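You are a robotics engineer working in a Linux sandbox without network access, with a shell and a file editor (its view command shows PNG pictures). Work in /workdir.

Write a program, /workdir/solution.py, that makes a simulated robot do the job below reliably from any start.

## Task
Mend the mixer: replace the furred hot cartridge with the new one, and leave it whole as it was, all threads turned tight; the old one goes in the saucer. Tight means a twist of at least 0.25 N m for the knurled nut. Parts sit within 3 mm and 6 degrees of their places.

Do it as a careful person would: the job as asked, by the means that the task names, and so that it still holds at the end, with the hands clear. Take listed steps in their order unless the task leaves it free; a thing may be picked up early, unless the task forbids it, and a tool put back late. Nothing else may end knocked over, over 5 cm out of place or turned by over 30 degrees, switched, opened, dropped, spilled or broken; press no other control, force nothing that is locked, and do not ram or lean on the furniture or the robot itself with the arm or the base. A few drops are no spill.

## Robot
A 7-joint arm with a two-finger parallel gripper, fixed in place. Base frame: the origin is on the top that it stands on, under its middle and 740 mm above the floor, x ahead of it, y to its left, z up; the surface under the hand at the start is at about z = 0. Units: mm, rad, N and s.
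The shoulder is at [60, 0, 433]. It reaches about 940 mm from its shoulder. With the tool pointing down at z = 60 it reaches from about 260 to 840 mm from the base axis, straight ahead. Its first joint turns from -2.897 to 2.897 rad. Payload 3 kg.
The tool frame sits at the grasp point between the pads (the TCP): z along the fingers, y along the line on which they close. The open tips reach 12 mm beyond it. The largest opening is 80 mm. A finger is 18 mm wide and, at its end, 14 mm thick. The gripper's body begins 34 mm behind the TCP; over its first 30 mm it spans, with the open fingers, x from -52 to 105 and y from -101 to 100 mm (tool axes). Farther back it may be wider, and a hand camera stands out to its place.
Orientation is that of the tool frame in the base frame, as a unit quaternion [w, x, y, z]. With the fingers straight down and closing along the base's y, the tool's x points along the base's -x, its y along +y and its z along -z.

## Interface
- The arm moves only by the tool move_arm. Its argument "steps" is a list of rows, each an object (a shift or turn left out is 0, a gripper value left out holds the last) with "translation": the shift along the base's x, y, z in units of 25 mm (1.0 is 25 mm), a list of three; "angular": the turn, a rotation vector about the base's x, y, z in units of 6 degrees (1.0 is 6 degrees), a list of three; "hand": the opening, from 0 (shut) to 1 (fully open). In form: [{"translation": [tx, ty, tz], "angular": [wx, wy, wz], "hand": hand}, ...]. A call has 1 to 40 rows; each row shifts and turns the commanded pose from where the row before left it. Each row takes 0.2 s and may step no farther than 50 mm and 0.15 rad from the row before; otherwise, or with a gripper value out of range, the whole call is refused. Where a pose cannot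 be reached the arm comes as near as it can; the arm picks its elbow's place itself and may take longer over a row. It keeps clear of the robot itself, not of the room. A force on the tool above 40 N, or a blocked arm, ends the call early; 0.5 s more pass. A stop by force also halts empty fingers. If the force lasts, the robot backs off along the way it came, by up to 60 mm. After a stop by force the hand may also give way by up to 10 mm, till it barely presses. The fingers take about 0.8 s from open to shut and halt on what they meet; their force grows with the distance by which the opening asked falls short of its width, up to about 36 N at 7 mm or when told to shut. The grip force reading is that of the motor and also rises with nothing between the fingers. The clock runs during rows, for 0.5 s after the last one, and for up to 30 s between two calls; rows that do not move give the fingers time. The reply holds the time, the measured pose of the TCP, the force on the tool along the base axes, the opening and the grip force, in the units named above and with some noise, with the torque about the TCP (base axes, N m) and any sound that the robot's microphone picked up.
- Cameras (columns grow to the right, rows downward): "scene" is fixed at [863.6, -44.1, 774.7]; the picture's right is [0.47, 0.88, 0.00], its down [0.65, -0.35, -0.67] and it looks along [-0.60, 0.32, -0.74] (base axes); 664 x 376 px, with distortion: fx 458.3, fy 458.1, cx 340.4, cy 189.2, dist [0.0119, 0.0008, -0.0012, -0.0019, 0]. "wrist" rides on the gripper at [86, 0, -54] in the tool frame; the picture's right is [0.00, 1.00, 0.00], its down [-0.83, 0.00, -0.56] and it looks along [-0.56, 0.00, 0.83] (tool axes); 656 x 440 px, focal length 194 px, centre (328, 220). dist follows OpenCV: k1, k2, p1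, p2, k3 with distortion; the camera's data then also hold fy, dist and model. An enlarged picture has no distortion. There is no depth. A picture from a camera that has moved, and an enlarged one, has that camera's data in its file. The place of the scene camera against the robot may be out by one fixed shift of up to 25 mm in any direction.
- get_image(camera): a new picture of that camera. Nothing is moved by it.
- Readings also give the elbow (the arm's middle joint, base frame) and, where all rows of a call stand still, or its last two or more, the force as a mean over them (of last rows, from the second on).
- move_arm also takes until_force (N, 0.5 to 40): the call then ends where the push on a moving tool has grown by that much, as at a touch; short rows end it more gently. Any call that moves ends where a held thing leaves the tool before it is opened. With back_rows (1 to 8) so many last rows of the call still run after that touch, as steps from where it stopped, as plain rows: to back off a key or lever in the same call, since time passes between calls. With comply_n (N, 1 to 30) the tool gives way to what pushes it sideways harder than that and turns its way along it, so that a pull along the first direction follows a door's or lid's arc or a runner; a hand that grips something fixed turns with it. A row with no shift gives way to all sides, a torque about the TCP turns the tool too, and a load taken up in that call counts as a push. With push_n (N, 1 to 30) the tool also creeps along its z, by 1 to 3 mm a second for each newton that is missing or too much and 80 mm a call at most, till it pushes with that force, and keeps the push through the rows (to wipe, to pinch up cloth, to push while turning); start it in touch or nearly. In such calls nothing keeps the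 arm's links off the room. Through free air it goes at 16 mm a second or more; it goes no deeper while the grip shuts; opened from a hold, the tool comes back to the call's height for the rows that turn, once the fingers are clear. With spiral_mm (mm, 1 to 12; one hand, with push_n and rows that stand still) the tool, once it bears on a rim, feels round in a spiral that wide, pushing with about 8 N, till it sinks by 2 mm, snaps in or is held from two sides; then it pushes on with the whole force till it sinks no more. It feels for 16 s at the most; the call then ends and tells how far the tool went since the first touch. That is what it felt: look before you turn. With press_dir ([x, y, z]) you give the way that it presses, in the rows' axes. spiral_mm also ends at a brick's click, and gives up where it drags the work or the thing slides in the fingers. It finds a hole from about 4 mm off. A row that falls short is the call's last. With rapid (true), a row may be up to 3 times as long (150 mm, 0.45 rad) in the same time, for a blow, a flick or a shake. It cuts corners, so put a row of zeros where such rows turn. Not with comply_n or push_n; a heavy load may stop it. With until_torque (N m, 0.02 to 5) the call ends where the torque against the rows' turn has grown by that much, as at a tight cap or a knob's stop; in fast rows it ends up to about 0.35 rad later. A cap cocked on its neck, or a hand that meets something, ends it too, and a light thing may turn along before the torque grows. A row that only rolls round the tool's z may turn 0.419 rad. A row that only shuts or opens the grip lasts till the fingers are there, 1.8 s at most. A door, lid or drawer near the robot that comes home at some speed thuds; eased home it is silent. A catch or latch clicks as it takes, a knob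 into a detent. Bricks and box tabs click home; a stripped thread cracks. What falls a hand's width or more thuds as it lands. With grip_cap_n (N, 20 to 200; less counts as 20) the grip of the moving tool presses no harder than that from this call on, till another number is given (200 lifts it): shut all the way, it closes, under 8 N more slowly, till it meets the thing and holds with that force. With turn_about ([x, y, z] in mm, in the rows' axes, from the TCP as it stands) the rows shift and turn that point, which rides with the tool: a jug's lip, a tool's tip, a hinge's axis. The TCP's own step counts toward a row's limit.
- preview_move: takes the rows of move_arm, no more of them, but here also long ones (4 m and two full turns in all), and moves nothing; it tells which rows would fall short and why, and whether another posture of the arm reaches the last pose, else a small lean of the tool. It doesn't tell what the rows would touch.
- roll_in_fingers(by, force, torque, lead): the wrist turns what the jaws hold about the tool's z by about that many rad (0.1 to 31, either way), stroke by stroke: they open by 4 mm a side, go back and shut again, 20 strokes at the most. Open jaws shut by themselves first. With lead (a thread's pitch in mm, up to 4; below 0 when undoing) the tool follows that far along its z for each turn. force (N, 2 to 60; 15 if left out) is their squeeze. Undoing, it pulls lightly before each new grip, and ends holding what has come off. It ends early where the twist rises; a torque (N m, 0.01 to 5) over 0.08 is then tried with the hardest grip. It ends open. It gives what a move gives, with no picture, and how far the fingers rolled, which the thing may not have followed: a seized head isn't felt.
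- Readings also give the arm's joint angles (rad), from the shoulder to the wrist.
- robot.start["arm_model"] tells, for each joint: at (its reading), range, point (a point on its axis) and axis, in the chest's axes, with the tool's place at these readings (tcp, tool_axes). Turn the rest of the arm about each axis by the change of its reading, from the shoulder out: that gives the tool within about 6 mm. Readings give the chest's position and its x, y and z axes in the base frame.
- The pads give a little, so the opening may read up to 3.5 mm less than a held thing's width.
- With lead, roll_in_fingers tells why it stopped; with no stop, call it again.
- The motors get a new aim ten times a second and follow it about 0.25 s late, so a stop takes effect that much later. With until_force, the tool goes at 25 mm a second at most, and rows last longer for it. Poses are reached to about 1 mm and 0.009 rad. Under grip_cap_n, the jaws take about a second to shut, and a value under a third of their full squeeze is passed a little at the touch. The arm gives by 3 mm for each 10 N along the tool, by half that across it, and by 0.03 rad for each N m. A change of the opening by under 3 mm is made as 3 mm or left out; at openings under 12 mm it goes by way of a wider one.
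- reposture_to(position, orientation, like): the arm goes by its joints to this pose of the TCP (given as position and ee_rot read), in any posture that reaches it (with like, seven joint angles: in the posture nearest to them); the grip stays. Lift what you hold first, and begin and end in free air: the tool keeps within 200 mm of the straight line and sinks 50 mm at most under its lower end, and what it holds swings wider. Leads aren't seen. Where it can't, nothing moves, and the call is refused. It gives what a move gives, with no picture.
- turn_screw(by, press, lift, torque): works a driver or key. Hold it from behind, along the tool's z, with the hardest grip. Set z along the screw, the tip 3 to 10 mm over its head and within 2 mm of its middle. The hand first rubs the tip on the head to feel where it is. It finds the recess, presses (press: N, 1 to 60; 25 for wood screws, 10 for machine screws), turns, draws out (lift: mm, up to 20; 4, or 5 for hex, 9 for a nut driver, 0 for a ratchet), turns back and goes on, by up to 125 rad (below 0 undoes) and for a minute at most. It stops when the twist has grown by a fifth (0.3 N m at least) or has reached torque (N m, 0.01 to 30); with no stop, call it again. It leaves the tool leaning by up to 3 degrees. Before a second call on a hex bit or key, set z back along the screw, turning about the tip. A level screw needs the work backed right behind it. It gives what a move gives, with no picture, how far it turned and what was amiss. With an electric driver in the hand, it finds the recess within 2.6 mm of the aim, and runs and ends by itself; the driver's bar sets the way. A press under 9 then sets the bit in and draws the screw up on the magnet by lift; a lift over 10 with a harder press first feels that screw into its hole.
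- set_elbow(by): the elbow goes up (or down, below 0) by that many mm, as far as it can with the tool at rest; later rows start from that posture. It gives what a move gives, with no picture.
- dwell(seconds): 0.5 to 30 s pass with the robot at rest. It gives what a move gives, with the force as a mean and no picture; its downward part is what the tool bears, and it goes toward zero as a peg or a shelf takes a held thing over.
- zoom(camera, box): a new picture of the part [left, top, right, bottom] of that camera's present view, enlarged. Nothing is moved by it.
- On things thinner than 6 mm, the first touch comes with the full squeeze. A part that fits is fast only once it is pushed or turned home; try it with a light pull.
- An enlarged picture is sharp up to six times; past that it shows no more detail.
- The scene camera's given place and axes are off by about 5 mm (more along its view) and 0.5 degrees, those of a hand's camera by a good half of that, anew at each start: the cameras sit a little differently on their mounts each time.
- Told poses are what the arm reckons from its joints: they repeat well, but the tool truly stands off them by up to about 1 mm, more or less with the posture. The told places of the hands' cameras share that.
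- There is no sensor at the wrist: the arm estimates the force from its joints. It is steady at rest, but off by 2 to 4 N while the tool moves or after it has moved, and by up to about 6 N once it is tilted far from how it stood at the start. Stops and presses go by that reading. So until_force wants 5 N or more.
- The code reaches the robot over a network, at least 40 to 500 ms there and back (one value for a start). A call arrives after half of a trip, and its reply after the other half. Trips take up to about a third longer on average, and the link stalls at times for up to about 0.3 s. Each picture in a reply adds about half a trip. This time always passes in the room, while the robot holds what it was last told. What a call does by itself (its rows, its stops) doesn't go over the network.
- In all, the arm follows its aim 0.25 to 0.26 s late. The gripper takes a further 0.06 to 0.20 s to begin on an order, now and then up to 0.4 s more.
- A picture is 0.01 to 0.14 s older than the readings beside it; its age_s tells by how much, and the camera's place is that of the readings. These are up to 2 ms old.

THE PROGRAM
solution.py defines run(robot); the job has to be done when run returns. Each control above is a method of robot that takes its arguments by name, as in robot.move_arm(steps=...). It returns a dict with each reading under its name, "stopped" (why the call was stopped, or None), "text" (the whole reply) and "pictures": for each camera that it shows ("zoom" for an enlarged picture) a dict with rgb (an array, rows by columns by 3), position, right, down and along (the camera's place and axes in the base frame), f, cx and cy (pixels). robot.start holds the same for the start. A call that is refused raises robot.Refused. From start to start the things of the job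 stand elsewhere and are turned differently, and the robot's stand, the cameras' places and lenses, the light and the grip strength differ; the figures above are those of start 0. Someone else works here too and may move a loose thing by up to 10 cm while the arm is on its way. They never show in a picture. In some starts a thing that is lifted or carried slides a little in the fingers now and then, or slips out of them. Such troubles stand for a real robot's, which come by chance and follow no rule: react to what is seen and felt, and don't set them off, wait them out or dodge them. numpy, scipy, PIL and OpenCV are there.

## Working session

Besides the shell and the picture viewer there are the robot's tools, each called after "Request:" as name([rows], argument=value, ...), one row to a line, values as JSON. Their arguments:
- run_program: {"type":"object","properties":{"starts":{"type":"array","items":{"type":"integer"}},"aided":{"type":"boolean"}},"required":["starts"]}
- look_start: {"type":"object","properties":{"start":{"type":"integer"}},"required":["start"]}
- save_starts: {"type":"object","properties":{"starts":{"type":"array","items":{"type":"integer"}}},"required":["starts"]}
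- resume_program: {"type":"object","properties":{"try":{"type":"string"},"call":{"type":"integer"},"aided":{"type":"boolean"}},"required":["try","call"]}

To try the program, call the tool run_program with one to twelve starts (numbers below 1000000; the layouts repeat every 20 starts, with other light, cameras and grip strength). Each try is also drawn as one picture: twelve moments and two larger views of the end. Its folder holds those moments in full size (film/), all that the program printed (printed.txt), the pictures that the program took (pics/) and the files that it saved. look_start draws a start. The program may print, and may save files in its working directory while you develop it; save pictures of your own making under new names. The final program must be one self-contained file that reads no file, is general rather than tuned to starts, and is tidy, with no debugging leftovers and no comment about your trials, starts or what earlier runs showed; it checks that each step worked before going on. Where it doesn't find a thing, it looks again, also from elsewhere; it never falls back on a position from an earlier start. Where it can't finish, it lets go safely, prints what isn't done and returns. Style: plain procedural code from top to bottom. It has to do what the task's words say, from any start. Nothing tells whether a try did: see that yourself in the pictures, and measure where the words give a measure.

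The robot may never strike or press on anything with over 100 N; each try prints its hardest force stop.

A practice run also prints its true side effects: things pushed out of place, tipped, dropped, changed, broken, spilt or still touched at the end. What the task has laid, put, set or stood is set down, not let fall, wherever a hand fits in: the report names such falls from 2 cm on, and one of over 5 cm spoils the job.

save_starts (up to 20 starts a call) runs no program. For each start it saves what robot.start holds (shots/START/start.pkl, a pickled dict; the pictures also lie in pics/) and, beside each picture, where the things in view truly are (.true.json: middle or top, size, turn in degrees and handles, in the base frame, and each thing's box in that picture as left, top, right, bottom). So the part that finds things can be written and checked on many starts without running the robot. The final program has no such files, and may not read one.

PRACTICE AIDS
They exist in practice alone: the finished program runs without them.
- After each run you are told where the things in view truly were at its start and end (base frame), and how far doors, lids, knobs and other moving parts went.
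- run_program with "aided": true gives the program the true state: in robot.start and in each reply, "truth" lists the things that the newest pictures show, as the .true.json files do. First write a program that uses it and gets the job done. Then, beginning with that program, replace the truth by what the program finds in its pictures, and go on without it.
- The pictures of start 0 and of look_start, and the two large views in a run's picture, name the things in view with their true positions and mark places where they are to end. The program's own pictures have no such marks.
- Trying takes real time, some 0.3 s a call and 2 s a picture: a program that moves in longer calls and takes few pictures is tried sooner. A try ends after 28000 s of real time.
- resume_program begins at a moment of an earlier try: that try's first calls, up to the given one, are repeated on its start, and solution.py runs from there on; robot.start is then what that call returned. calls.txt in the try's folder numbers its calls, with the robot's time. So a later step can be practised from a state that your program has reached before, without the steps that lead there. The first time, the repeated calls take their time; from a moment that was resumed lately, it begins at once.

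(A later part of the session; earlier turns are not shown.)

```bash
cd /workdir && cat src/e_steps.py
```

```text
# ---------------------------------------------------------------- handling the parts

def go_over_valve(job, height, opening=None, part=None, roll=0):
    """Bring the tool over the hot valve as it stands now; False if the part left the fingers on the way."""
    for _ in range(4):
        stopped = travel(job, [*job.hot, height], job.mixer_yaw + roll, opening, part)
        if part and not holds(job, part):
            return False
        if not track_mixer(job):
            find_mixer(job, azimuth(job.hot), part)
        elif not stopped and np.linalg.norm(job.hot - job.aim[:2]) < 5:
            move(job, [*job.hot, height], job.mixer_yaw + roll)
            return not part or holds(job, part)
    raise Trouble("the way to the hot valve is blocked")


def held_depth(job, part):
    """How far the held part's foot is below the TCP: it may have slid in the fingers."""
    axes = job.axes @ np.diag([-1.0, 1.0, -1.0])
    view = look_at(job, job.tcp - (part.grip - part.height / 2) * axes[:, 2], 45)
    depths = part.grip + np.arange(-4, 16, 0.25)
    edges = outline(part, axes, unit(view.eye - job.tcp + (part.grip - part.height / 2) * axes[:, 2]))
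    scores = np.max([edge_scores(view, edges, job.tcp - np.outer(depths, axes[:, 2]) + shift @ axes.T, 0.4)
                     for shift in square(0.8, 0.4)], axis=0)
    return depths[np.argmax(scores)] if scores.max() > 0.25 else part.grip


def is_on_valve(job, part):
    """Whether the part is on the hot valve, seen from above it with the fingers open."""
    go_over_valve(job, 170, 80)
    view = look_at(job, np.array([*job.hot, part.seat + part.height / 2]), 45)
    feet = [np.array([*job.hot, part.seat + rise]) for rise in (0, 2.5, 5)]
    return best_match(view, part, feet, [spin(job.mixer_yaw)] * 3, 2) is not None


def unscrew(job):
    """Turn the gripped nut stroke by stroke till a light pull lifts it."""
    low, high = roll_range(job)
    height, turned = job.aim[2], 0
    while turned < 1900:
        stroke = job.mixer_yaw + high - job.yaw
        height, turned = height + NUT_PITCH * stroke / 360, turned + stroke
        move(job, [*job.hot, height], job.mixer_yaw + high, rest=2)
        if job.undone + turned > 900:
            force, before = job.reply["wrist_force"][2], job.tcp[2]
            move(job, [*job.hot, height + 3.5], rest=3)
            if job.tcp[2] - before > 2 and job.reply["wrist_force"][2] - force > -5:
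                job.undone += turned
                return
            move(job, [*job.hot, height])
        regrip_nut(job, height, low)
    raise Trouble("the knurled nut does not come free")


def regrip_nut(job, height, roll):
    set_opening(job, NUT.width + 11)
    move(job, [*job.hot, height], job.mixer_yaw + roll)
    set_opening(job, 0)
    if not holds(job, NUT):
        raise Trouble("the knurled nut is not between the fingers")


def tighten(job):
    """Run the nut down its thread and twist it tight."""
    low, high = roll_range(job)
    height, turned = NUT.seat + NUT.grip + 4, 0
    regrip_nut(job, height, high)
    while turned < 2200:
        height = max(height - NUT_PITCH * (high - low) / 360, NUT.seat + NUT.grip - 0.5)
        stopped = move(job, [*job.hot, height], job.mixer_yaw + low, until_torque=0.35, rest=2)
        turned += job.mixer_yaw + high - job.yaw
        regrip_nut(job, height, high)
        if (stopped and turned > job.undone - 250) or turned > job.undone + 150:
            twist = 0.38 if turned < job.undone + 400 else 0.3
            reply = note_reply(job, job.robot.roll_in_fingers(by=0.9, force=40, torque=twist, lead=NUT_PITCH))
            aim_here(job)
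            if "torque asked" in reply["text"]:
                return
            regrip_nut(job, height, high)
    raise Trouble("the knurled nut does not get tight")


def take_off(job, part, top):
    """Lift a part off the hot valve, whose top is then at the given height; False if it slips out."""
    for _ in range(3):
        go_over_valve(job, job.stack_top + 30, part.width + 20)
        stopped = move(job, [*job.hot, part.seat + part.grip], step=10, until_force=10)
        set_opening(job, 0)
        if not stopped and holds(job, part):
            break
        set_opening(job, part.width + 20)
    else:
        raise Trouble(f"the {part.name} cannot be gripped")
    job.held = part
    if part is NUT:
        unscrew(job)
    stopped = move(job, [*job.hot, job.aim[2] + 6], step=2) or move(job, [*job.hot, top + 16 + part.grip], step=12)
    if stopped and holds(job, part):
        raise Trouble(f"the {part.name} is stuck")
    job.stack_top = top
    return holds(job, part)


def free_spot(job, part, refused, pitch=0):
    """A bare place near the mixer with room for the hand, and a yaw at which the wrist bends freely to this pitch there."""
    spots = np.array([*job.hot, 0.0]) + square(450, 15)
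    reaches = np.linalg.norm(spots[:, :2] - SHOULDER, axis=1)
    bare = np.maximum(map_value(job.bench, spots[:, :2]), map_value(job.tray, spots[:, :2]) * (abs(pitch) > 26))
    space = np.min([beside for beside, _ in solids(job, spots, part)], axis=0)
    usable = (reaches > 350 - abs(pitch)) & (reaches < 680) & (bare > 45) & (space > 60)
    for other in refused:
        usable &= np.linalg.norm(spots[:, :2] - other[:2], axis=1) > 70
    best = (-np.inf, None, None)
    for spot, edge, room in zip(spots[usable], bare[usable], space[usable]):
        for turn in (0, -30, -60, 30, 60) if pitch else (0,):
            yaw, grip = azimuth(spot) + turn + 180 * (pitch < -14), spot + 15 * UP
            if abs(azimuth(spot)) > 100 or yaw > azimuth(spot) + 188 or reach(spot[:2] - 2.6 * pitched(yaw, pitch)) > 680:
                continue
            bodies = [arm_points(grip + 10 * UP, yaw, pitched(yaw, share * pitch), 80) for share in (0, 0.5, 1) if pitch]
            gap = clearance(job, np.vstack([*bodies, wrist_points(grip, sway=WRIST_SWAY)]), part).min()
            score = min(edge, 100) + min(room, 90) + 1.5 * min(gap, 70) - 0.25 * np.linalg.norm(spot[:2] - job.hot) + 0.3 * min(reach(spot), 420) - 0.5 * abs(turn)
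            if gap > 15 and score > best[0]:
                best = (score, spot + floor_at(job, spot) * UP, yaw)
    if best[1] is None:
        raise Trouble(f"there is no room for the {part.name}")
    return best[1:]


def lower_onto(job, part, end, lean=(0.0, 0.0)):
    """Lower the held part till it rests with the TCP at about this end, and let go; False if it does not."""
    for _ in range(2):
        move(job, end - 6 * UP, lean=lean, step=3, until_force=6)
        if not holds(job, part):
            return False
        if job.tcp[2] < end[2] + 5:
            set_opening(job, part.width + 18)
            job.held = None
            return True
    move(job, job.aim + 20 * UP, lean=lean)
    return False


def park(job, part):
    """Stand the held part on the bench; False if it slips out."""
    refused = []
    while len(refused) < 4:
        spot, yaw = free_spot(job, part, refused)
        yaw, _ = best_yaw(job, spot + part.grip * UP, part.width + 22, yaw)
        stopped = travel(job, spot + (part.grip + 25) * UP, yaw, part=part)
        if holds(job, part) and not stopped and lower_onto(job, part, spot + held_depth(job, part) * UP):
            job.places[part.name] = placed(part, [*job.tcp[:2], 0], spin(yaw))
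            move(job, spot + (part.grip + 40) * UP)
            return True
        if not holds(job, part):
            return False
        refused.append(spot)
    raise Trouble(f"the {part.name} cannot be set down")


def best_release(part, foot, axes):
    """For a part that lies so in the tool's frame: the cost, the pitch and the TCP's height of the best way to let it go.

    It is stood up if it can be, else laid on its side, from where the next grip can stand it up.
    """
    options = []
    for pitch in range(-44, 71, 2):
        tool = tool_axes(0, pitched(0, pitch))
        touch = overhang(part, tool @ axes) - tool[2] @ foot
        fall = max(3 - hand_points(np.zeros(3), tool, 0)[:, 2].min() - touch, 0)
        tilt = np.degrees(np.arccos(np.clip(tool[2] @ axes[:, 2], -1, 1)))
        if fall < 12:
            options.append(((tilt if tilt < 42 else 100 + 1.5 * abs(tilt - 90)) + 2.5 * fall + 0.3 * abs(pitch), pitch, touch + fall))
    return min(options)


def askew_grips(job, place, opening):
    """Ways to take a part with a pitched hand; those that leave it most nearly upright first."""
    part, axis = place.part, place.axes[:, 2]
    floor = place.foot[2] - overhang(part, place.axes)
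    waist = place.foot + part.waist * axis
    beneath = SimpleNamespace(**vars(job))
    if np.linalg.norm(place.foot[:2] - job.hot) < 25:
        beneath.stack_top = floor
    if part is HEAD:
        closings = [place.axes @ spin(turn)[:, 1] for turn in range(0, 360, 45 if 0.3 < abs(axis[2]) < 0.8 else 90)]
    else:
        closings = [unit(np.cross(axis, np.cross(way, axis))) for way in ring(1, 0, 24) if abs(way @ axis) < 0.6]
    options = []
    for closing in closings:
        for pitch in (0, -14, 14, -28, 28):
            lean = lean_of(Rotation.from_rotvec(pitch * closing, degrees=True).apply(unit(closing * closing[2] - UP)))
            level = tilted(lean).T @ closing
            yaw = azimuth(waist) + 40 + wrap(np.degrees(np.arctan2(-level[0], level[1])) - azimuth(waist) - 40)
            outward = max(lean @ unit(waist[:2] - SHOULDER), 0)
            if abs(yaw - azimuth(waist) - 40) > 148 or np.linalg.norm(lean) > 40 or outward > 16:
                continue
            tool = tool_axes(yaw, lean)
            grip = waist - max(2, (waist[2] - floor - 17.5) / tool[2, 2]) * tool[:, 2]
            way = np.array([grip - back * tool[:, 2] for back in range(0, 330, 15)])
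            gaps = clearance(beneath, np.array([arm_points(position, yaw, lean, opening) for position in way]), part).min(axis=1)
            free = lift_needed(job, np.array([arm_points(position, yaw, (0, 0), opening, part) for position in way]), part) == 0
            free &= (way[:, 2] > floor + part.height + 45) & (gaps > 20)
            gap = gaps[:np.argmax(free) + 1].min()
            if free.any() and gap > 3 and hand_points(grip, tool, opening)[:, 2].min() > floor_at(job, waist) + 1:
                cost, *release = best_release(part, tool.T @ (place.foot - grip), tool.T @ place.axes)
                cost += 0.15 * np.linalg.norm(lean) + 1.5 * outward + 0.02 * abs(yaw - azimuth(grip)) - 0.6 * min(gap, 20)
                cost -= 0.5 * min(clearance(job, wrist_points(grip, lean, WRIST_SWAY), part).min(), 20)
                options.append((cost, SimpleNamespace(yaw=yaw, lean=lean, grip=grip, entry=way[np.argmax(free)], release=release)))
    return [way for _, way in sorted(options, key=lambda option: option[0])]


def take_askew(job, place):
    """Lift a part with a pitched hand; returns the way it is held, or None if it is not in the fingers."""
    opening = min(2 * place.part.radius + 22, 80)
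    ways = askew_grips(job, place, opening)
    while ways:
        way = ways[0]
        ways = [other for other in ways if abs(other.yaw - way.yaw) > 25 or np.linalg.norm(other.lean - way.lean) > 10]
        tool = tool_axes(way.yaw, way.lean)
        if travel(job, way.entry, way.yaw, opening) or not in_reach(job, between((way.entry, tool), (way.grip, tool), 30)):
            continue
        stopped = move(job, way.entry, lean=way.lean, until_force=15) or move(job, way.grip, lean=way.lean, step=10, until_force=10)
        touched = np.linalg.norm(job.tcp - way.grip) < 25
        if not stopped:
            set_opening(job, 0)
        move(job, way.entry, lean=way.lean, step=10, until_force=20)
        move(job, way.entry, until_force=20)
        raise_elbow(job)
        if touched:
            return None if stopped or job.reply["opening"] < 4 else way
    raise Trouble(f"the {place.part.name} is out of the hand's reach")


def set_right(job, place):
    """Take a part that lies askew or out of plain reach to a free spot, as nearly upright as can be; returns where it may be now."""
    part, way = place.part, take_askew(job, place)
    if not way:
        return middle_of(place)
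    job.held = part
    del job.places[part.name]
    pitch, height = way.release
    refused = []
    while len(refused) < 4:
        spot, yaw = free_spot(job, part, refused, pitch)
        lean, above = pitched(yaw, pitch), spot + (height + 30) * UP
        stopped = travel(job, above + 15 * UP, yaw, part=part) or move(job, above, lean=lean, until_force=15)
        if not stopped and job.reply["opening"] > 4:
            move(job, spot + (height - 2) * UP, lean=lean, step=3, until_force=6)
        end = job.tcp
        if job.reply["opening"] < 4 or end[2] < spot[2] + height + 10:
            job.held = None
            set_opening(job, 2 * part.radius + 18)
            note_reply(job, job.robot.dwell(seconds=1))
            move(job, job.aim - 45 * job.axes[:, 2], lean=lean, step=10, until_force=15)
            move(job, job.aim + 70 * UP, lean=lean)
            move(job, job.aim)
            return end
        move(job, above, lean=lean)
        move(job, above + 15 * UP)
        refused.append(spot)
    raise Trouble(f"the {part.name} cannot be set down")


def pick(job, part):
    """Grip a loose part from above, wherever and however it lies now."""
    opening, hindered = min(part.width + 22, 80), 0
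    for attempt in range(12):
        place = job.places[part.name]
        grip = place.foot + part.grip * UP
        yaw, gap = best_yaw(job, grip, opening, yaw_of(place.axes), 90 if part is HEAD else 5, skip=part)
        if not stands(job, place) or min(gap, clearance(job, wrist_points(grip), part).min() - 8) < 2 or hindered > 1:
            search(job, part, set_right(job, place) if attempt else middle_of(place))
            hindered = 0
            continue
        stopped = travel(job, grip + HOVER * UP, yaw, opening)
        seen = turned_match(look_at(job, middle_of(place), 50), part, place.foot, 14)
        if not seen:
            search(job, part, place.foot)
            seen = job.places[part.name]
        if not stands(job, seen):
            continue
        if part is HEAD:
            yaw += wrap(yaw_of(seen.axes) - yaw, 90)
        job.places[part.name] = placed(part, seen.foot, spin(yaw))
        if np.linalg.norm(seen.foot - place.foot) > 6:
            continue
        hindered += 1
        grip = seen.foot + part.grip * UP
        if stopped or travel(job, grip + HOVER * UP, yaw, opening):
            continue
        if not move(job, grip, step=10, until_force=10):
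            set_opening(job, 0)
            if holds(job, part):
                del job.places[part.name]
                job.held = part
                return
            set_opening(job, opening)
        move(job, grip + HOVER * UP)
        search(job, part, seen.foot)
    raise Trouble(f"the {part.name} cannot be picked up")


def find_fallen(job, part):
    """After a slip: True if the part is on its seat on the hot valve, else find where it lies."""
    job.held, fell, top = None, job.tcp, job.stack_top
    job.stack_top = max(top, part.seat + part.height)
    note_reply(job, job.robot.dwell(seconds=2))
    if np.linalg.norm(fell[:2] - job.hot) < 30 and is_on_valve(job, part):
        return True
    job.stack_top = top
    search(job, part, fell)
    return False


def lay_in_saucer(job):
    """Stand the held old cartridge in the saucer, leaning the hand where that is far; False if it slips out."""
    for _ in range(5):
        saucer = job.places[SAUCER.name].foot
        outward = np.array([*unit(saucer[:2] - SHOULDER), 0.0])
        spot = saucer - outward * np.clip(reach(saucer) - 750, 0, 24)
        angle = np.clip((reach(spot) - 760) / 4.4, 0, 25)
        lean = outward[:2] * angle
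        rest = spot + (SAUCER_FLOOR + OLD.radius * np.sin(np.radians(angle))) * UP
        down = tool_axes(0, lean)[:, 2]
        yaw, _ = best_yaw(job, rest - OLD.grip * down, 27, azimuth(spot), lean=lean, skip=SAUCER)
        above = np.array([*polar(min(reach(spot), 740), azimuth(spot)), 105])
        stopped = travel(job, above, yaw, part=OLD) or move(job, rest - OLD.grip * down + 40 * UP, lean=lean, until_force=10)
        if not holds(job, OLD):
            return False
        depth = held_depth(job, OLD)
        seen = best_match(look(job), SAUCER, [saucer], [np.eye(3)], 24)
        if not seen:
            move(job, above)
            seen = find_saucer(job, saucer)
        job.places[SAUCER.name] = seen
        if not stopped and np.linalg.norm(seen.foot - saucer) < 8 and lower_onto(job, OLD, rest - depth * down, lean):
            move(job, job.aim - 40 * down, lean=lean)
            move(job, above)
            job.places[OLD.name] = placed(OLD, spot + SAUCER_FLOOR * UP, np.eye(3))
            return True
        if not holds(job, OLD):
            return False
        move(job, above)
    raise Trouble("the old cartridge cannot be put in the saucer")


def find_saucer(job, near):
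    for turn in (0, -20, 20):
        facing = azimuth(near) + turn
        travel(job, [*polar(np.clip(reach(near) - 80, 350, 700), facing), 300], facing, part=job.held)
        seen = spot_saucer(look(job))
        if seen:
            return seen
    raise Trouble("the saucer is not to be seen")


def put_on(job, part, entry):
    """Lower the held part onto the hot valve, whose top is at entry, till it is home; False if it slips out."""
    home = part.seat + (5 if part is NUT else 0)
    roll = roll_range(job)[1] if part is NUT else 0
    for _ in range(3):
        if not go_over_valve(job, entry + 16 + part.grip, part=part, roll=roll):
            return False
        depth = held_depth(job, part)
        move(job, [*job.hot, entry + 4 + depth])
        move(job, [*job.hot, home + depth - 7], step=3, until_force=16 if part is BUTTON else 12)
        if holds(job, part) and job.tcp[2] - depth > home + 3:
            follow(job, [], rest=10, push_n=8, spiral_mm=3)
            move(job, [*job.aim[:2], home + depth - 7], step=3, until_force=14)
        if not holds(job, part):
            return False
        if job.tcp[2] - depth < home + 3:
            return True
        move(job, [*job.aim[:2], entry + 16 + depth], step=8)
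    raise Trouble(f"the {part.name} does not go home")


def press_button_home(job):
    """The button's catch snaps as it takes and pops as it lets go."""
    for force in (18, 26):
        catches = [sound for sound in job.sounds if "snap" in sound or "pop" in sound]
        if catches and catches[-1].rfind("snap") > catches[-1].rfind("pop"):
            return
        go_over_valve(job, 165, 0)
        set_opening(job, 0)
        move(job, [*job.hot, 138], step=3, until_force=force)
        move(job, [*job.hot, 165])


def lies_well(job, place):
    """Whether a part that has fallen can stay where it is."""
    if place.part is OLD:
        return floor_at(job, middle_of(place)) == SAUCER_FLOOR
    return stands(job, place) and box_distance(from_mixer(job, place.foot), *BOARD) > 40


def remove(job, part, top):
    """Take a part off the hot valve: the old cartridge goes in the saucer, any other on the bench."""
    put_away = lay_in_saucer if part is OLD else lambda job: park(job, part)
    on_valve = True
    for _ in range(5):
        if not on_valve:
            pick(job, part)
        if (not on_valve or take_off(job, part, top)) and put_away(job):
            return
        on_valve = find_fallen(job, part)
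        if not on_valve and lies_well(job, job.places[part.name]):
            return
    raise Trouble(f"the {part.name} keeps slipping out")


def refit(job, part):
    """Fetch a part and fit it on the hot valve."""
    entry = job.stack_top
    for _ in range(5):
        pick(job, part)
        if put_on(job, part, entry):
            if part is NUT:
                tighten(job)
            set_opening(job, part.width + 18)
            job.held, job.stack_top = None, max(STEM_TOP, part.seat + part.height)
            move(job, [*job.hot, 170])
            if is_on_valve(job, part):
                return
            search(job, part, job.tcp)
        elif find_fallen(job, part):
            if take_off(job, part, entry) and park(job, part):
                continue
            find_fallen(job, part)
        job.stack_top = entry
    raise Trouble(f"the {part.name} cannot be fitted")


def leave(job):
    """Set down whatever is still held and take the hand away."""
    if job.held and holds(job, job.held):
        if np.linalg.norm(job.tcp[:2] - job.hot) < 10 and job.tcp[2] - job.held.grip < STEM_TOP:
            set_opening(job, job.held.width + 18)
        else:
            move(job, [*job.aim[:2], job.held.grip - 6], step=5, until_force=6)
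            set_opening(job, job.held.width + 18)
    if job.hot is not None and np.linalg.norm(job.tcp[:2] - job.hot) < 10:
        move(job, job.aim, max(job.yaw, job.mixer_yaw))
    move(job, [*job.aim[:2], max(job.aim[2], 300)], until_force=15)


def run(robot):
    job = SimpleNamespace(robot=robot, sounds=[], mount=np.zeros(6), hot=None, label=np.array(MARKS[0][1], float),
                          room=None, places={}, held=None, stack_top=136, undone=0)
    note_reply(job, robot.start)
    aim_here(job)
    job.lens = prepared(robot.start["pictures"]["wrist"], job.mount)
    job.lens.eye, job.lens.axes = job.axes.T @ (job.lens.eye - job.tcp), job.axes.T @ job.lens.axes
    steps = [("find the things", survey, ()),
             ("locate the hot valve", calibrate, ()),
             ("take off the index button", remove, (BUTTON, 124)),
             ("take off the cross head", remove, (HEAD, STEM_TOP)),
             ("take off the shroud", remove, (SHROUD, STEM_TOP)),
             ("unscrew the knurled nut", remove, (NUT, STEM_TOP)),
             ("put the old cartridge in the saucer", remove, (OLD, SOCKET_TOP)),
             ("fit the new cartridge", refit, (NEW,)),
             ("screw the knurled nut tight", refit, (NUT,)),
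             ("fit the shroud", refit, (SHROUD,)),
             ("fit the cross head", refit, (HEAD,)),
             ("fit the index button", refit, (BUTTON,)),
             ("press the index button home", press_button_home, ())]
    try:
        while steps:
            _, action, arguments = steps[0]
            action(job, *arguments)
            print("Done:", steps.pop(0)[0])
    except (Trouble, robot.Refused) as trouble:
        print(f"Stopped: {trouble}. Not done: {'; '.join(step[0] for step in steps)}.")
    leave(job)
```

```bash
cd /workdir && cat src/dev.py; cat tmp/lg.sh; du -sh runs; df -h . | tail -1; nproc
```

```text
# ======== dev only
import pickle, sys
_T = {"index button": "hot index button", "cross head": "cross head", "shroud": "chrome shroud", "knurled nut": "knurled nut",
      "old cartridge": "furred hot cartridge", "new cartridge": "new cartridge", "saucer": "saucer"}
_S = SimpleNamespace(n=0, truth=None, job=None, log=open("log.txt", "w"))
np.set_printoptions(suppress=True, linewidth=200)
def _log(*a):
    j = _S.job
    print(f"{j.reply['time_s']:.0f}" if j else "", *a, file=_S.log, flush=True)
def _true(part):
    f = [t for t in _S.truth or [] if t["name"] == _T[part.name]]
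    j = _S.job
    if j.hot is not None:
        f = [t for t in f if np.linalg.norm(np.subtract(t["centre"][:2], on_mixer(j, [150, 0, 0])[:2])) > 20 or t["centre"][2] < 60]
    return f[0] if f else None
class _Rec:
    def __init__(s, r): s.r, s.start, s.Refused = r, r.start, r.Refused
    def __getattr__(s, name):
        def call(**k):
            r = getattr(s.r, name)(**k); _S.n += 1
            _S.truth = r.get("truth", _S.truth)
            who = [f.f_code.co_name for f in (sys._getframe(i) for i in range(1, 7)) ]
            who = [w for w in who if w not in ("look", "look_at", "follow", "move", "wrapped", "call", "travel", "set_opening", "in_reach", "<genexpr>", "<listcomp>")][0]
            j = _S.job
            if r.get("pictures"):
                pic = dict(list(r["pictures"].values())[0]); pic["rgb"] = cv2.imencode(".jpg", pic["rgb"], [1, 97, cv2.IMWRITE_JPEG_SAMPLING_FACTOR, cv2.IMWRITE_JPEG_SAMPLING_FACTOR_444])[1]
                pickle.dump(dict(tag=who, pic=pic, tcp=j.tcp, axes=j.axes, mount=j.mount, truth=r.get("truth"), hot=j.hot, yaw=getattr(j, "mixer_yaw", None), label=j.label), open(f"d{_S.n:03d}_{who}.pkl", "wb"))
            elif name == "preview_move":
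                if "would fall short" in r: print(f"    #{_S.n} preview {str(r['would fall short'])[:150]}", file=_S.log, flush=True)
            else:
                ex = [l[:70] for l in r["text"].split("\n") if l.startswith(("heard", "stopped", "fingers rolled")) or "out of reach" in l]
                print(f"    #{_S.n} {r['time_s']:.0f} {who} {name[:4]} p{r['position']} o{r['opening']} F{r['wrist_force']} Tz{r['ft_torque'][2]} q{np.round(r['joint angles'], 1).tolist()} {ex or ''}", file=_S.log, flush=True)
            return r
        return call
def _wrap(name, after):
    f = globals()[name]
    def wrapped(*a, **k):
        if a and hasattr(a[0], "robot"): _S.job = a[0]
        r = f(*a, **k); after(r, *a, **k); return r
    globals()[name] = wrapped
def _mix(job):
    m = [t for t in _S.truth or [] if t["name"] == "spare mixer tap"]
    if not m: return f"hot {np.round(job.hot, 1)} yaw {job.mixer_yaw:.1f}"
    c = [t["centre"][:2] for t in _S.truth if "centre" in t and np.linalg.norm(job.hot - t["centre"][:2]) < 8 and t["centre"][2] < 100]
    return f"hot err {np.round(job.hot - (np.mean(c, 0) if c else m[0]['centre'][:2] + spin(m[0]['yaw'])[:2, :2] @ [-75, -23.7]), 1)} yaw {job.mixer_yaw:.1f}/{m[0]['yaw']}"
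def _pl(part, p):
    t = _true(part)
    return f"{part.name} " + (f"{np.round(p.foot, 1)} yaw {yaw_of(p.axes):.0f} up {p.axes[2, 2]:.1f}" if p else "None") + (f" true {t['centre']} yaw {t['yaw']} tilt {t['tilt']}" if t else "")
def _depth(r, job, part):
    t = _true(part)
    _log("depth", part.name, r - part.grip, f"true {np.round(job.axes.T @ (np.array(t['centre']) - job.tcp) - [0, 0, part.grip - part.height / 2], 1)} tilt {t['tilt']}" if t else "")
_last = {}
_wrap("note_reply", lambda r, *a: None)
_wrap("match", lambda r, v, part, *a: _last.setdefault("m", []).append((round(float(r[1]), 2), round(float(r[2]), 2))))
_wrap("match_label", lambda r, *a: _last.update(l=round(float(r[2]), 2)))
def _bm(r, v, part, *a):
    m = _last.pop("m"); _log("  match", _pl(part, r), max(m, key=lambda x: x[0] + .4 * x[1]))
_wrap("best_match", _bm)
_wrap("track_mixer", lambda r, job, *a: _log("track", r, _last["l"], _mix(job)))
_wrap("fit_mount", lambda r, job, *a: _log("mount", np.round(job.mount, 2), "label", np.round(job.label, 1), _mix(job)))
_wrap("held_depth", _depth)
def _sv(r, job):
    _log("survey", [_pl(p.part, p) for p in job.places.values()]); np.savez_compressed("maps.npz", bench=job.bench.astype(np.int16), room=job.room.astype(np.int16), tray=job.tray.astype(np.int16))
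_wrap("survey", _sv)
_wrap("free_spot", lambda r, job, part, *a: _log("spot", part.name, np.round(r[0]), round(r[1] - azimuth(r[0]))))
_wrap("search", lambda r, job, part, *a: (_log("SEARCH", _pl(part, job.places[part.name])), print("SEARCH", _pl(part, job.places[part.name]))))
_wrap("unwind", lambda r, job: _log("UNWIND"))
_wrap("unscrew", lambda r, job: _log("undone", job.undone))
_wrap("askew_grips", lambda r, job, place, *a: _log("grips", _pl(place.part, place), len(r), [(round(w.yaw), np.round(w.lean).tolist(), np.round(w.entry).tolist(), np.round(w.release).tolist()) for w in r[:3]]))
_wrap("set_right", lambda r, job, place: (_log("RIGHTED", place.part.name, np.round(r)), print("RIGHTED", place.part.name)))
_wrap("inspect", lambda r, job, part, *a: _log(f"pose {r[0]:.2f} mid {np.round(middle_of(r[1]), 1)} axis {np.round(r[1].axes[:, 2], 2)}", _pl(part, r[1])))
_wrap("suspects", lambda r, job, view, part: _log("suspects", part.name, np.round(r).tolist()))
_ff = find_fallen
def find_fallen(job, part):
    _log("SLIP", part.name, np.round(job.tcp)); print("SLIP", part.name, np.round(job.tcp), "call", _S.n)
    return _ff(job, part)
_print, _run = print, run
def print(*a, **k):
    if a and a[0] == "Done:":
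        _log(*a, _S.n); pickle.dump({k: v for k, v in vars(_S.job).items() if k != "robot"}, open(f"job{_S.n:03d}.pkl", "wb"))
    else: _print(*a, **k)
def run(robot):
    _run(_Rec(robot))
#!/bin/sh
# lg.sh run : compact log
grep -v "^    #" /workdir/runs/$1/log.txt | grep -v "match index.*123\. \]" | sed -E 's/ +/ /g; s/\. / /g; s/index |cross |knurled | cartridge//g' | cut -c1-${2:-130}
1.6G	runs
/dev/vda        252G  3.1G   79G   4% /
2
```

Request:
run_program(starts=[200,201,202,203,204,205,206,207,208,209,210,211], aided=true)

```text
start 200: the program ran to its end; ended at 698 s after 377 calls; force stops 0; side effects: none; picture: runs/035_start200/film.png
truly, at the start (base frame, mm): spare mixer tap middle [376.0, 273.0, 124.0], turned -30.0 degrees; new cartridge middle [113.0, 259.0, 34.0], turned 0.0 degrees; chrome shroud middle [299.0, 290.0, 79.0], turned -30.0 degrees; cross head middle [299.0, 290.0, 112.0], turned -30.0 degrees; chrome shroud middle [429.0, 215.0, 79.0], turned -30.0 degrees; cross head middle [429.0, 215.0, 112.0], turned -30.0 degrees; cold index button middle [429.0, 215.0, 129.0], turned -30.0 degrees; mixer scrap top [622.0, 277.0, 5.0], turned -2.0 degrees; saucer middle [622.0, 277.0, 12.0], turned -2.0 degrees
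truly, at the end (base frame, mm): spare mixer tap middle [374.0, 273.0, 124.0], turned -29.0 degrees; chrome shroud middle [297.0, 289.0, 79.0], turned -35.0 degrees; cross head middle [297.0, 288.0, 112.0], turned -27.0 degrees; chrome shroud middle [428.0, 215.0, 79.0], turned -29.0 degrees; cross head middle [428.0, 215.0, 112.0], turned -29.0 degrees; hot index button middle [297.0, 288.0, 129.0], turned -29.0 degrees; cold index button middle [428.0, 215.0, 129.0], turned -29.0 degrees; furred hot cartridge middle [623.0, 283.0, 35.0], turned 20.0 degrees; mixer scrap top [622.0, 277.0, 5.0], turned -2.0 degrees; mixer tap leaflet middle [302.0, 542.0, 133.0], turned 2.0 degrees; blue parts tray middle [63.0, 279.0, 5.0], turned 0.0 degrees; saucer middle [622.0, 277.0, 12.0], turned -2.0 degrees
SEARCH new cartridge [111.3 259.4   4. ] yaw -0 up 1.0 true [113.0, 259.0, 34.0] yaw 0.0 tilt 0

start 201: the program ran to its end; ended at 692 s after 365 calls; force stops 0; side effects: none; picture: runs/035_start201/film.png
truly, at the start (base frame, mm): spare mixer tap middle [236.0, 476.0, 124.0], turned 76.0 degrees; new cartridge middle [-33.0, 358.0, 34.0], turned 48.0 degrees; chrome shroud middle [240.0, 398.0, 79.0], turned 76.0 degrees; cross head middle [240.0, 398.0, 112.0], turned 76.0 degrees; chrome shroud middle [278.0, 543.0, 79.0], turned 76.0 degrees; cross head middle [278.0, 543.0, 112.0], turned 76.0 degrees; hot index button middle [240.0, 398.0, 129.0], turned 76.0 degrees; cold index button middle [278.0, 543.0, 129.0], turned 76.0 degrees; mixer scrap top [394.0, 737.0, 5.0], turned 79.0 degrees
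truly, at the end (base frame, mm): spare mixer tap middle [234.0, 477.0, 124.0], turned 74.0 degrees; chrome shroud middle [237.0, 400.0, 79.0], turned 81.0 degrees; cross head middle [237.0, 398.0, 112.0], turned 74.0 degrees; chrome shroud middle [277.0, 543.0, 79.0], turned 74.0 degrees; cross head middle [277.0, 543.0, 112.0], turned 74.0 degrees; hot index button middle [237.0, 399.0, 129.0], turned 101.0 degrees; cold index button middle [277.0, 543.0, 129.0], turned 74.0 degrees; furred hot cartridge middle [383.0, 720.0, 35.0], turned 66.0 degrees; mixer scrap top [394.0, 737.0, 5.0], turned 79.0 degrees; blue parts tray middle [-81.0, 334.0, 5.0], turned 48.0 degrees

start 202: the program ran to its end; ended at 687 s after 359 calls; force stops 0; side effects: none; picture: runs/035_start202/film.png
truly, at the start (base frame, mm): spare mixer tap middle [507.0, 197.0, 124.0], turned -29.0 degrees; new cartridge middle [229.0, 246.0, 34.0], turned 3.0 degrees; chrome shroud middle [430.0, 213.0, 79.0], turned -29.0 degrees; cross head middle [430.0, 213.0, 112.0], turned -29.0 degrees; chrome shroud middle [561.0, 139.0, 79.0], turned -29.0 degrees; cross head middle [561.0, 139.0, 112.0], turned -29.0 degrees; hot index button middle [430.0, 213.0, 129.0], turned -29.0 degrees; cold index button middle [561.0, 139.0, 129.0], turned -29.0 degrees; mixer scrap top [767.0, 264.0, 5.0], turned -1.0 degrees; mixer tap leaflet middle [489.0, 550.0, 133.0], turned -2.0 degrees; blue parts tray middle [178.0, 263.0, 5.0], turned 3.0 degrees
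truly, at the end (base frame, mm): spare mixer tap middle [507.0, 197.0, 124.0], turned -29.0 degrees; chrome shroud middle [429.0, 212.0, 79.0], turned -29.0 degrees; cross head middle [430.0, 213.0, 112.0], turned -28.0 degrees; chrome shroud middle [561.0, 140.0, 79.0], turned -29.0 degrees; cross head middle [561.0, 140.0, 112.0], turned -29.0 degrees; hot index button middle [430.0, 213.0, 129.0], turned -30.0 degrees; cold index button middle [561.0, 140.0, 129.0], turned -29.0 degrees; furred hot cartridge middle [764.0, 262.0, 35.0], turned 20.0 degrees; mixer scrap top [767.0, 264.0, 5.0], turned -1.0 degrees; blue parts tray middle [178.0, 263.0, 5.0], turned 3.0 degrees; mixer tap leaflet middle [489.0, 550.0, 133.0], turned -2.0 degrees; saucer middle [767.0, 264.0, 12.0], turned -1.0 degrees

start 203: the program ran to its end; ended at 663 s after 351 calls; force stops 0; side effects: none; picture: runs/035_start203/film.png
truly, at the start (base frame, mm): spare mixer tap middle [521.0, 330.0, 124.0], turned -8.0 degrees; new cartridge middle [253.0, 243.0, 34.0], turned -8.0 degrees; chrome shroud middle [443.0, 317.0, 79.0], turned -8.0 degrees; cross head middle [443.0, 317.0, 112.0], turned -8.0 degrees; chrome shroud middle [592.0, 296.0, 79.0], turned -8.0 degrees; cross head middle [592.0, 296.0, 112.0], turned -8.0 degrees; hot index button middle [443.0, 317.0, 129.0], turned -8.0 degrees; cold index button middle [592.0, 296.0, 129.0], turned -8.0 degrees; mixer scrap top [796.0, 353.0, 5.0], turned 10.0 degrees
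truly, at the end (base frame, mm): spare mixer tap middle [520.0, 329.0, 124.0], turned -7.0 degrees; chrome shroud middle [442.0, 314.0, 79.0], turned -8.0 degrees; cross head middle [442.0, 315.0, 112.0], turned -9.0 degrees; chrome shroud middle [591.0, 295.0, 79.0], turned -7.0 degrees; cross head middle [591.0, 295.0, 112.0], turned -7.0 degrees; hot index button middle [443.0, 315.0, 129.0], turned -13.0 degrees; cold index button middle [591.0, 295.0, 129.0], turned -7.0 degrees; furred hot cartridge middle [778.0, 347.0, 35.0], turned 25.0 degrees; mixer scrap top [796.0, 353.0, 5.0], turned 10.0 degrees; mixer tap leaflet middle [461.0, 545.0, 133.0], turned 1.0 degrees; blue parts tray middle [206.0, 269.0, 5.0], turned -8.0 degrees

start 204: the program ran to its end; ended at 725 s after 402 calls; force stops 0; side effects: none; picture: runs/035_start204/film.png
truly, at the start (base frame, mm): spare mixer tap middle [88.0, 565.0, 124.0], turned 81.0 degrees; new cartridge middle [-85.0, 336.0, 34.0], turned 39.0 degrees; chrome shroud middle [100.0, 487.0, 79.0], turned 81.0 degrees; cross head middle [100.0, 487.0, 112.0], turned 81.0 degrees; chrome shroud middle [124.0, 635.0, 79.0], turned 81.0 degrees; cross head middle [124.0, 635.0, 112.0], turned 81.0 degrees; hot index button middle [100.0, 487.0, 129.0], turned 81.0 degrees; cold index button middle [124.0, 635.0, 129.0], turned 81.0 degrees; mixer scrap top [264.0, 791.0, 5.0], turned 20.0 degrees
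truly, at the end (base frame, mm): spare mixer tap middle [87.0, 564.0, 124.0], turned 80.0 degrees; chrome shroud middle [97.0, 486.0, 79.0], turned 80.0 degrees; cross head middle [98.0, 486.0, 112.0], turned 77.0 degrees; chrome shroud middle [124.0, 633.0, 79.0], turned 80.0 degrees; cross head middle [124.0, 633.0, 112.0], turned 80.0 degrees; hot index button middle [98.0, 486.0, 129.0], turned 80.0 degrees; cold index button middle [124.0, 633.0, 129.0], turned 80.0 degrees; furred hot cartridge middle [258.0, 763.0, 35.0], turned 75.0 degrees; mixer scrap top [264.0, 791.0, 5.0], turned 20.0 degrees; mixer tap leaflet middle [-138.0, 719.0, 133.0], turned 42.0 degrees; blue parts tray middle [-136.0, 321.0, 5.0], turned 39.0 degrees
SEARCH new cartridge [-84.4 335.7   4. ] yaw -0 up 1.0 true [-85.0, 336.0, 34.0] yaw 39.0 tilt 0
RIGHTED new cartridge
SEARCH new cartridge [309.7 592.1   0. ] yaw -0 up 1.0 true [310.0, 592.0, 30.0] yaw 0.0 tilt 0

start 205: the program ran to its end; ended at 61 s after 47 calls; force stops 0; side effects: none; picture: runs/035_start205/film.png
truly, at the start (base frame, mm): spare mixer tap middle [473.0, 341.0, 124.0], turned -15.0 degrees; new cartridge middle [190.0, 283.0, 34.0], turned -10.0 degrees; chrome shroud middle [394.0, 337.0, 79.0], turned -15.0 degrees; cross head middle [394.0, 337.0, 112.0], turned -15.0 degrees; chrome shroud middle [539.0, 298.0, 79.0], turned -15.0 degrees; cross head middle [539.0, 298.0, 112.0], turned -15.0 degrees; hot index button middle [394.0, 337.0, 129.0], turned -15.0 degrees; cold index button middle [539.0, 298.0, 129.0], turned -15.0 degrees; mixer scrap top [749.0, 281.0, 5.0], turned 36.0 degrees; blue parts tray middle [144.0, 311.0, 5.0], turned -10.0 degrees; mixer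 tap leaflet middle [411.0, 583.0, 133.0], turned 2.0 degrees
truly, at the end (base frame, mm): spare mixer tap middle [473.0, 341.0, 124.0], turned -15.0 degrees; new cartridge middle [190.0, 283.0, 34.0], turned -10.0 degrees; chrome shroud middle [395.0, 337.0, 79.0], turned -15.0 degrees; cross head middle [395.0, 337.0, 112.0], turned -15.0 degrees; chrome shroud middle [539.0, 298.0, 79.0], turned -15.0 degrees; cross head middle [539.0, 298.0, 112.0], turned -15.0 degrees; hot index button middle [394.0, 338.0, 129.0], turned -15.0 degrees; cold index button middle [539.0, 298.0, 129.0], turned -15.0 degrees; mixer scrap top [749.0, 281.0, 5.0], turned 36.0 degrees; mixer tap leaflet middle [411.0, 583.0, 133.0], turned 2.0 degrees; blue parts tray middle [144.0, 311.0, 5.0], turned -10.0 degrees
Stopped: the hot valve is not to be seen clearly. Not done: locate the hot valve; take off the index button; take off the cross head; take off the shroud; unscrew the knurled nut; put the old cartridge in the saucer; fit the new cartridge; screw the knurled nut tight; fit the shroud; fit the cross head; fit the index button; press the index button home.

start 206: the program ran to its end; ended at 582 s after 360 calls; force stops 0; side effects: none; picture: runs/035_start206/film.png
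truly, at the start (base frame, mm): spare mixer tap middle [549.0, 132.0, 124.0], turned 9.0 degrees; new cartridge middle [252.0, 258.0, 34.0], turned 2.0 degrees; chrome shroud middle [478.0, 97.0, 79.0], turned 9.0 degrees; cross head middle [478.0, 97.0, 112.0], turned 9.0 degrees; chrome shroud middle [627.0, 120.0, 79.0], turned 9.0 degrees; cross head middle [627.0, 120.0, 112.0], turned 9.0 degrees; hot index button middle [478.0, 97.0, 129.0], turned 9.0 degrees; cold index button middle [627.0, 120.0, 129.0], turned 9.0 degrees; mixer scrap top [779.0, 232.0, 5.0], turned -9.0 degrees; blue parts tray middle [201.0, 276.0, 5.0], turned 2.0 degrees; mixer tap leaflet middle [584.0, 536.0, 133.0], turned 5.0 degrees
truly, at the end (base frame, mm): spare mixer tap middle [548.0, 132.0, 124.0], turned 9.0 degrees; chrome shroud middle [477.0, 98.0, 79.0], turned 9.0 degrees; cross head middle [477.0, 98.0, 112.0], turned 9.0 degrees; chrome shroud middle [625.0, 120.0, 79.0], turned 8.0 degrees; cross head middle [625.0, 120.0, 112.0], turned 8.0 degrees; hot index button middle [477.0, 97.0, 129.0], turned 9.0 degrees; furred hot cartridge middle [773.0, 231.0, 35.0], turned 18.0 degrees; mixer scrap top [779.0, 232.0, 5.0], turned -9.0 degrees; saucer middle [779.0, 232.0, 12.0], turned -9.0 degrees; blue parts tray middle [201.0, 276.0, 5.0], turned 2.0 degrees

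start 207: the program ran to its end; ended at 695 s after 399 calls; force stops 0; side effects: none; picture: runs/035_start207/film.png
truly, at the start (base frame, mm): spare mixer tap middle [196.0, 356.0, 124.0], turned 52.0 degrees; new cartridge middle [-98.0, 270.0, 34.0], turned 51.0 degrees; chrome shroud middle [169.0, 282.0, 79.0], turned 52.0 degrees; cross head middle [169.0, 282.0, 112.0], turned 52.0 degrees; chrome shroud middle [261.0, 400.0, 79.0], turned 52.0 degrees; cross head middle [261.0, 400.0, 112.0], turned 52.0 degrees; hot index button middle [169.0, 282.0, 129.0], turned 52.0 degrees; cold index button middle [261.0, 400.0, 129.0], turned 52.0 degrees; mixer scrap top [289.0, 618.0, 5.0], turned 21.0 degrees; saucer middle [289.0, 618.0, 12.0], turned 21.0 degrees
truly, at the end (base frame, mm): spare mixer tap middle [196.0, 355.0, 124.0], turned 52.0 degrees; chrome shroud middle [169.0, 282.0, 79.0], turned 52.0 degrees; cross head middle [169.0, 281.0, 112.0], turned 53.0 degrees; chrome shroud middle [261.0, 399.0, 79.0], turned 52.0 degrees; cross head middle [261.0, 399.0, 112.0], turned 52.0 degrees; hot index button middle [169.0, 281.0, 129.0], turned 52.0 degrees; cold index button middle [261.0, 400.0, 129.0], turned 52.0 degrees; furred hot cartridge middle [287.0, 609.0, 35.0], turned 69.0 degrees; mixer scrap top [289.0, 618.0, 5.0], turned 21.0 degrees; blue parts tray middle [-145.0, 244.0, 5.0], turned 51.0 degrees
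SEARCH new cartridge [-95.9 269.3   4. ] yaw -0 up 1.0 true [-98.0, 270.0, 34.0] yaw 51.0 tilt 0
RIGHTED new cartridge
SEARCH new cartridge [393.1 489.4   0. ] yaw -0 up 1.0 true [392.0, 491.0, 30.0] yaw 31.0 tilt 0

start 208: the program ran to its end; ended at 568 s after 351 calls; force stops 0; side effects: none; picture: runs/035_start208/film.png
truly, at the start (base frame, mm): spare mixer tap middle [586.0, 196.0, 124.0], turned -27.0 degrees; new cartridge middle [281.0, 315.0, 34.0], turned 10.0 degrees; chrome shroud middle [508.0, 208.0, 79.0], turned -27.0 degrees; cross head middle [508.0, 208.0, 112.0], turned -27.0 degrees; chrome shroud middle [643.0, 141.0, 79.0], turned -27.0 degrees; cross head middle [643.0, 141.0, 112.0], turned -27.0 degrees; hot index button middle [508.0, 208.0, 129.0], turned -27.0 degrees; cold index button middle [643.0, 141.0, 129.0], turned -27.0 degrees; mixer scrap top [842.0, 351.0, 5.0], turned 26.0 degrees; blue parts tray middle [228.0, 326.0, 5.0], turned 10.0 degrees; mixer tap leaflet middle [503.0, 604.0, 133.0], turned 0.0 degrees
truly, at the end (base frame, mm): spare mixer tap middle [586.0, 196.0, 124.0], turned -26.0 degrees; chrome shroud middle [508.0, 208.0, 79.0], turned -19.0 degrees; cross head middle [509.0, 207.0, 112.0], turned -29.0 degrees; chrome shroud middle [642.0, 141.0, 79.0], turned -26.0 degrees; cross head middle [642.0, 141.0, 112.0], turned -26.0 degrees; hot index button middle [508.0, 207.0, 129.0], turned -26.0 degrees; cold index button middle [642.0, 141.0, 129.0], turned -26.0 degrees; furred hot cartridge middle [820.0, 336.0, 35.0], turned 24.0 degrees; mixer scrap top [842.0, 351.0, 5.0], turned 26.0 degrees; blue parts tray middle [228.0, 326.0, 5.0], turned 10.0 degrees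; mixer tap leaflet middle [503.0, 604.0, 133.0], turned 0.0 degrees

start 209: the program ran to its end; ended at 674 s after 374 calls; force stops 0; side effects: none; picture: runs/035_start209/film.png
truly, at the start (base frame, mm): spare mixer tap middle [404.0, 139.0, 124.0], turned -38.0 degrees; new cartridge middle [144.0, 251.0, 34.0], turned 5.0 degrees; chrome shroud middle [330.0, 166.0, 79.0], turned -38.0 degrees; cross head middle [330.0, 166.0, 112.0], turned -38.0 degrees; chrome shroud middle [448.0, 74.0, 79.0], turned -38.0 degrees; cross head middle [448.0, 74.0, 112.0], turned -38.0 degrees; hot index button middle [330.0, 166.0, 129.0], turned -38.0 degrees; cold index button middle [448.0, 74.0, 129.0], turned -38.0 degrees; mixer scrap top [708.0, 293.0, 5.0], turned -17.0 degrees
truly, at the end (base frame, mm): spare mixer tap middle [404.0, 139.0, 124.0], turned -38.0 degrees; chrome shroud middle [330.0, 166.0, 79.0], turned -37.0 degrees; cross head middle [330.0, 167.0, 112.0], turned -40.0 degrees; chrome shroud middle [448.0, 74.0, 79.0], turned -38.0 degrees; cross head middle [448.0, 74.0, 112.0], turned -38.0 degrees; hot index button middle [330.0, 166.0, 129.0], turned -38.0 degrees; cold index button middle [448.0, 74.0, 129.0], turned -38.0 degrees; furred hot cartridge middle [705.0, 292.0, 35.0], turned 24.0 degrees; mixer scrap top [708.0, 293.0, 5.0], turned -17.0 degrees; blue parts tray middle [92.0, 267.0, 5.0], turned 5.0 degrees; mixer tap leaflet middle [278.0, 543.0, 133.0], turned -5.0 degrees
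SEARCH new cartridge [143.6 250.9   4. ] yaw -0 up 1.0 true [144.0, 251.0, 34.0] yaw 5.0 tilt 0

start 210: the program ran to its end; ended at 578 s after 362 calls; force stops 0; side effects: none; picture: runs/035_start210/film.png
truly, at the start (base frame, mm): spare mixer tap middle [252.0, 483.0, 124.0], turned 46.0 degrees; new cartridge middle [-13.0, 347.0, 34.0], turned 57.0 degrees; chrome shroud middle [217.0, 413.0, 79.0], turned 46.0 degrees; cross head middle [217.0, 413.0, 112.0], turned 46.0 degrees; chrome shroud middle [322.0, 520.0, 79.0], turned 46.0 degrees; cross head middle [322.0, 520.0, 112.0], turned 46.0 degrees; hot index button middle [217.0, 413.0, 129.0], turned 46.0 degrees; cold index button middle [322.0, 520.0, 129.0], turned 46.0 degrees; mixer scrap top [337.0, 709.0, 5.0], turned 44.0 degrees; blue parts tray middle [-57.0, 316.0, 5.0], turned 57.0 degrees
truly, at the end (base frame, mm): spare mixer tap middle [252.0, 484.0, 124.0], turned 45.0 degrees; chrome shroud middle [215.0, 414.0, 79.0], turned 45.0 degrees; cross head middle [216.0, 414.0, 112.0], turned 42.0 degrees; chrome shroud middle [321.0, 520.0, 79.0], turned 45.0 degrees; cross head middle [321.0, 520.0, 112.0], turned 45.0 degrees; hot index button middle [216.0, 414.0, 129.0], turned 46.0 degrees; cold index button middle [321.0, 520.0, 129.0], turned 45.0 degrees; furred hot cartridge middle [333.0, 697.0, 35.0], turned 69.0 degrees; mixer scrap top [337.0, 709.0, 5.0], turned 44.0 degrees; blue parts tray middle [-57.0, 316.0, 5.0], turned 57.0 degrees; saucer middle [337.0, 709.0, 12.0], turned 44.0 degrees

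start 211: the program ran to its end; ended at 617 s after 351 calls; force stops 0; side effects: none; picture: runs/035_start211/film.png
truly, at the start (base frame, mm): spare mixer tap middle [540.0, -122.0, 124.0], turned -51.0 degrees; new cartridge middle [313.0, 16.0, 34.0], turned -50.0 degrees; chrome shroud middle [475.0, -78.0, 79.0], turned -51.0 degrees; cross head middle [475.0, -78.0, 112.0], turned -51.0 degrees; chrome shroud middle [569.0, -195.0, 79.0], turned -51.0 degrees; cross head middle [569.0, -195.0, 112.0], turned -51.0 degrees; hot index button middle [475.0, -78.0, 129.0], turned -51.0 degrees; cold index button middle [569.0, -195.0, 129.0], turned -51.0 degrees; mixer scrap top [738.0, -261.0, 5.0], turned -53.0 degrees; mixer tap leaflet middle [649.0, 95.0, 133.0], turned -49.0 degrees; blue parts tray middle [296.0, 67.0, 5.0], turned -50.0 degrees
truly, at the end (base frame, mm): spare mixer tap middle [541.0, -121.0, 124.0], turned -52.0 degrees; chrome shroud middle [476.0, -76.0, 79.0], turned -52.0 degrees; cross head middle [476.0, -76.0, 112.0], turned -49.0 degrees; chrome shroud middle [568.0, -194.0, 79.0], turned -52.0 degrees; cross head middle [568.0, -194.0, 112.0], turned -52.0 degrees; hot index button middle [475.0, -77.0, 129.0], turned -52.0 degrees; cold index button middle [568.0, -194.0, 129.0], turned -52.0 degrees; furred hot cartridge middle [740.0, -260.0, 35.0], turned -21.0 degrees; mixer scrap top [738.0, -261.0, 5.0], turned -53.0 degrees; mixer tap leaflet middle [649.0, 95.0, 133.0], turned -49.0 degrees; blue parts tray middle [296.0, 67.0, 5.0], turned -50.0 degrees; saucer middle [738.0, -261.0, 12.0], turned -53.0 degrees
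```

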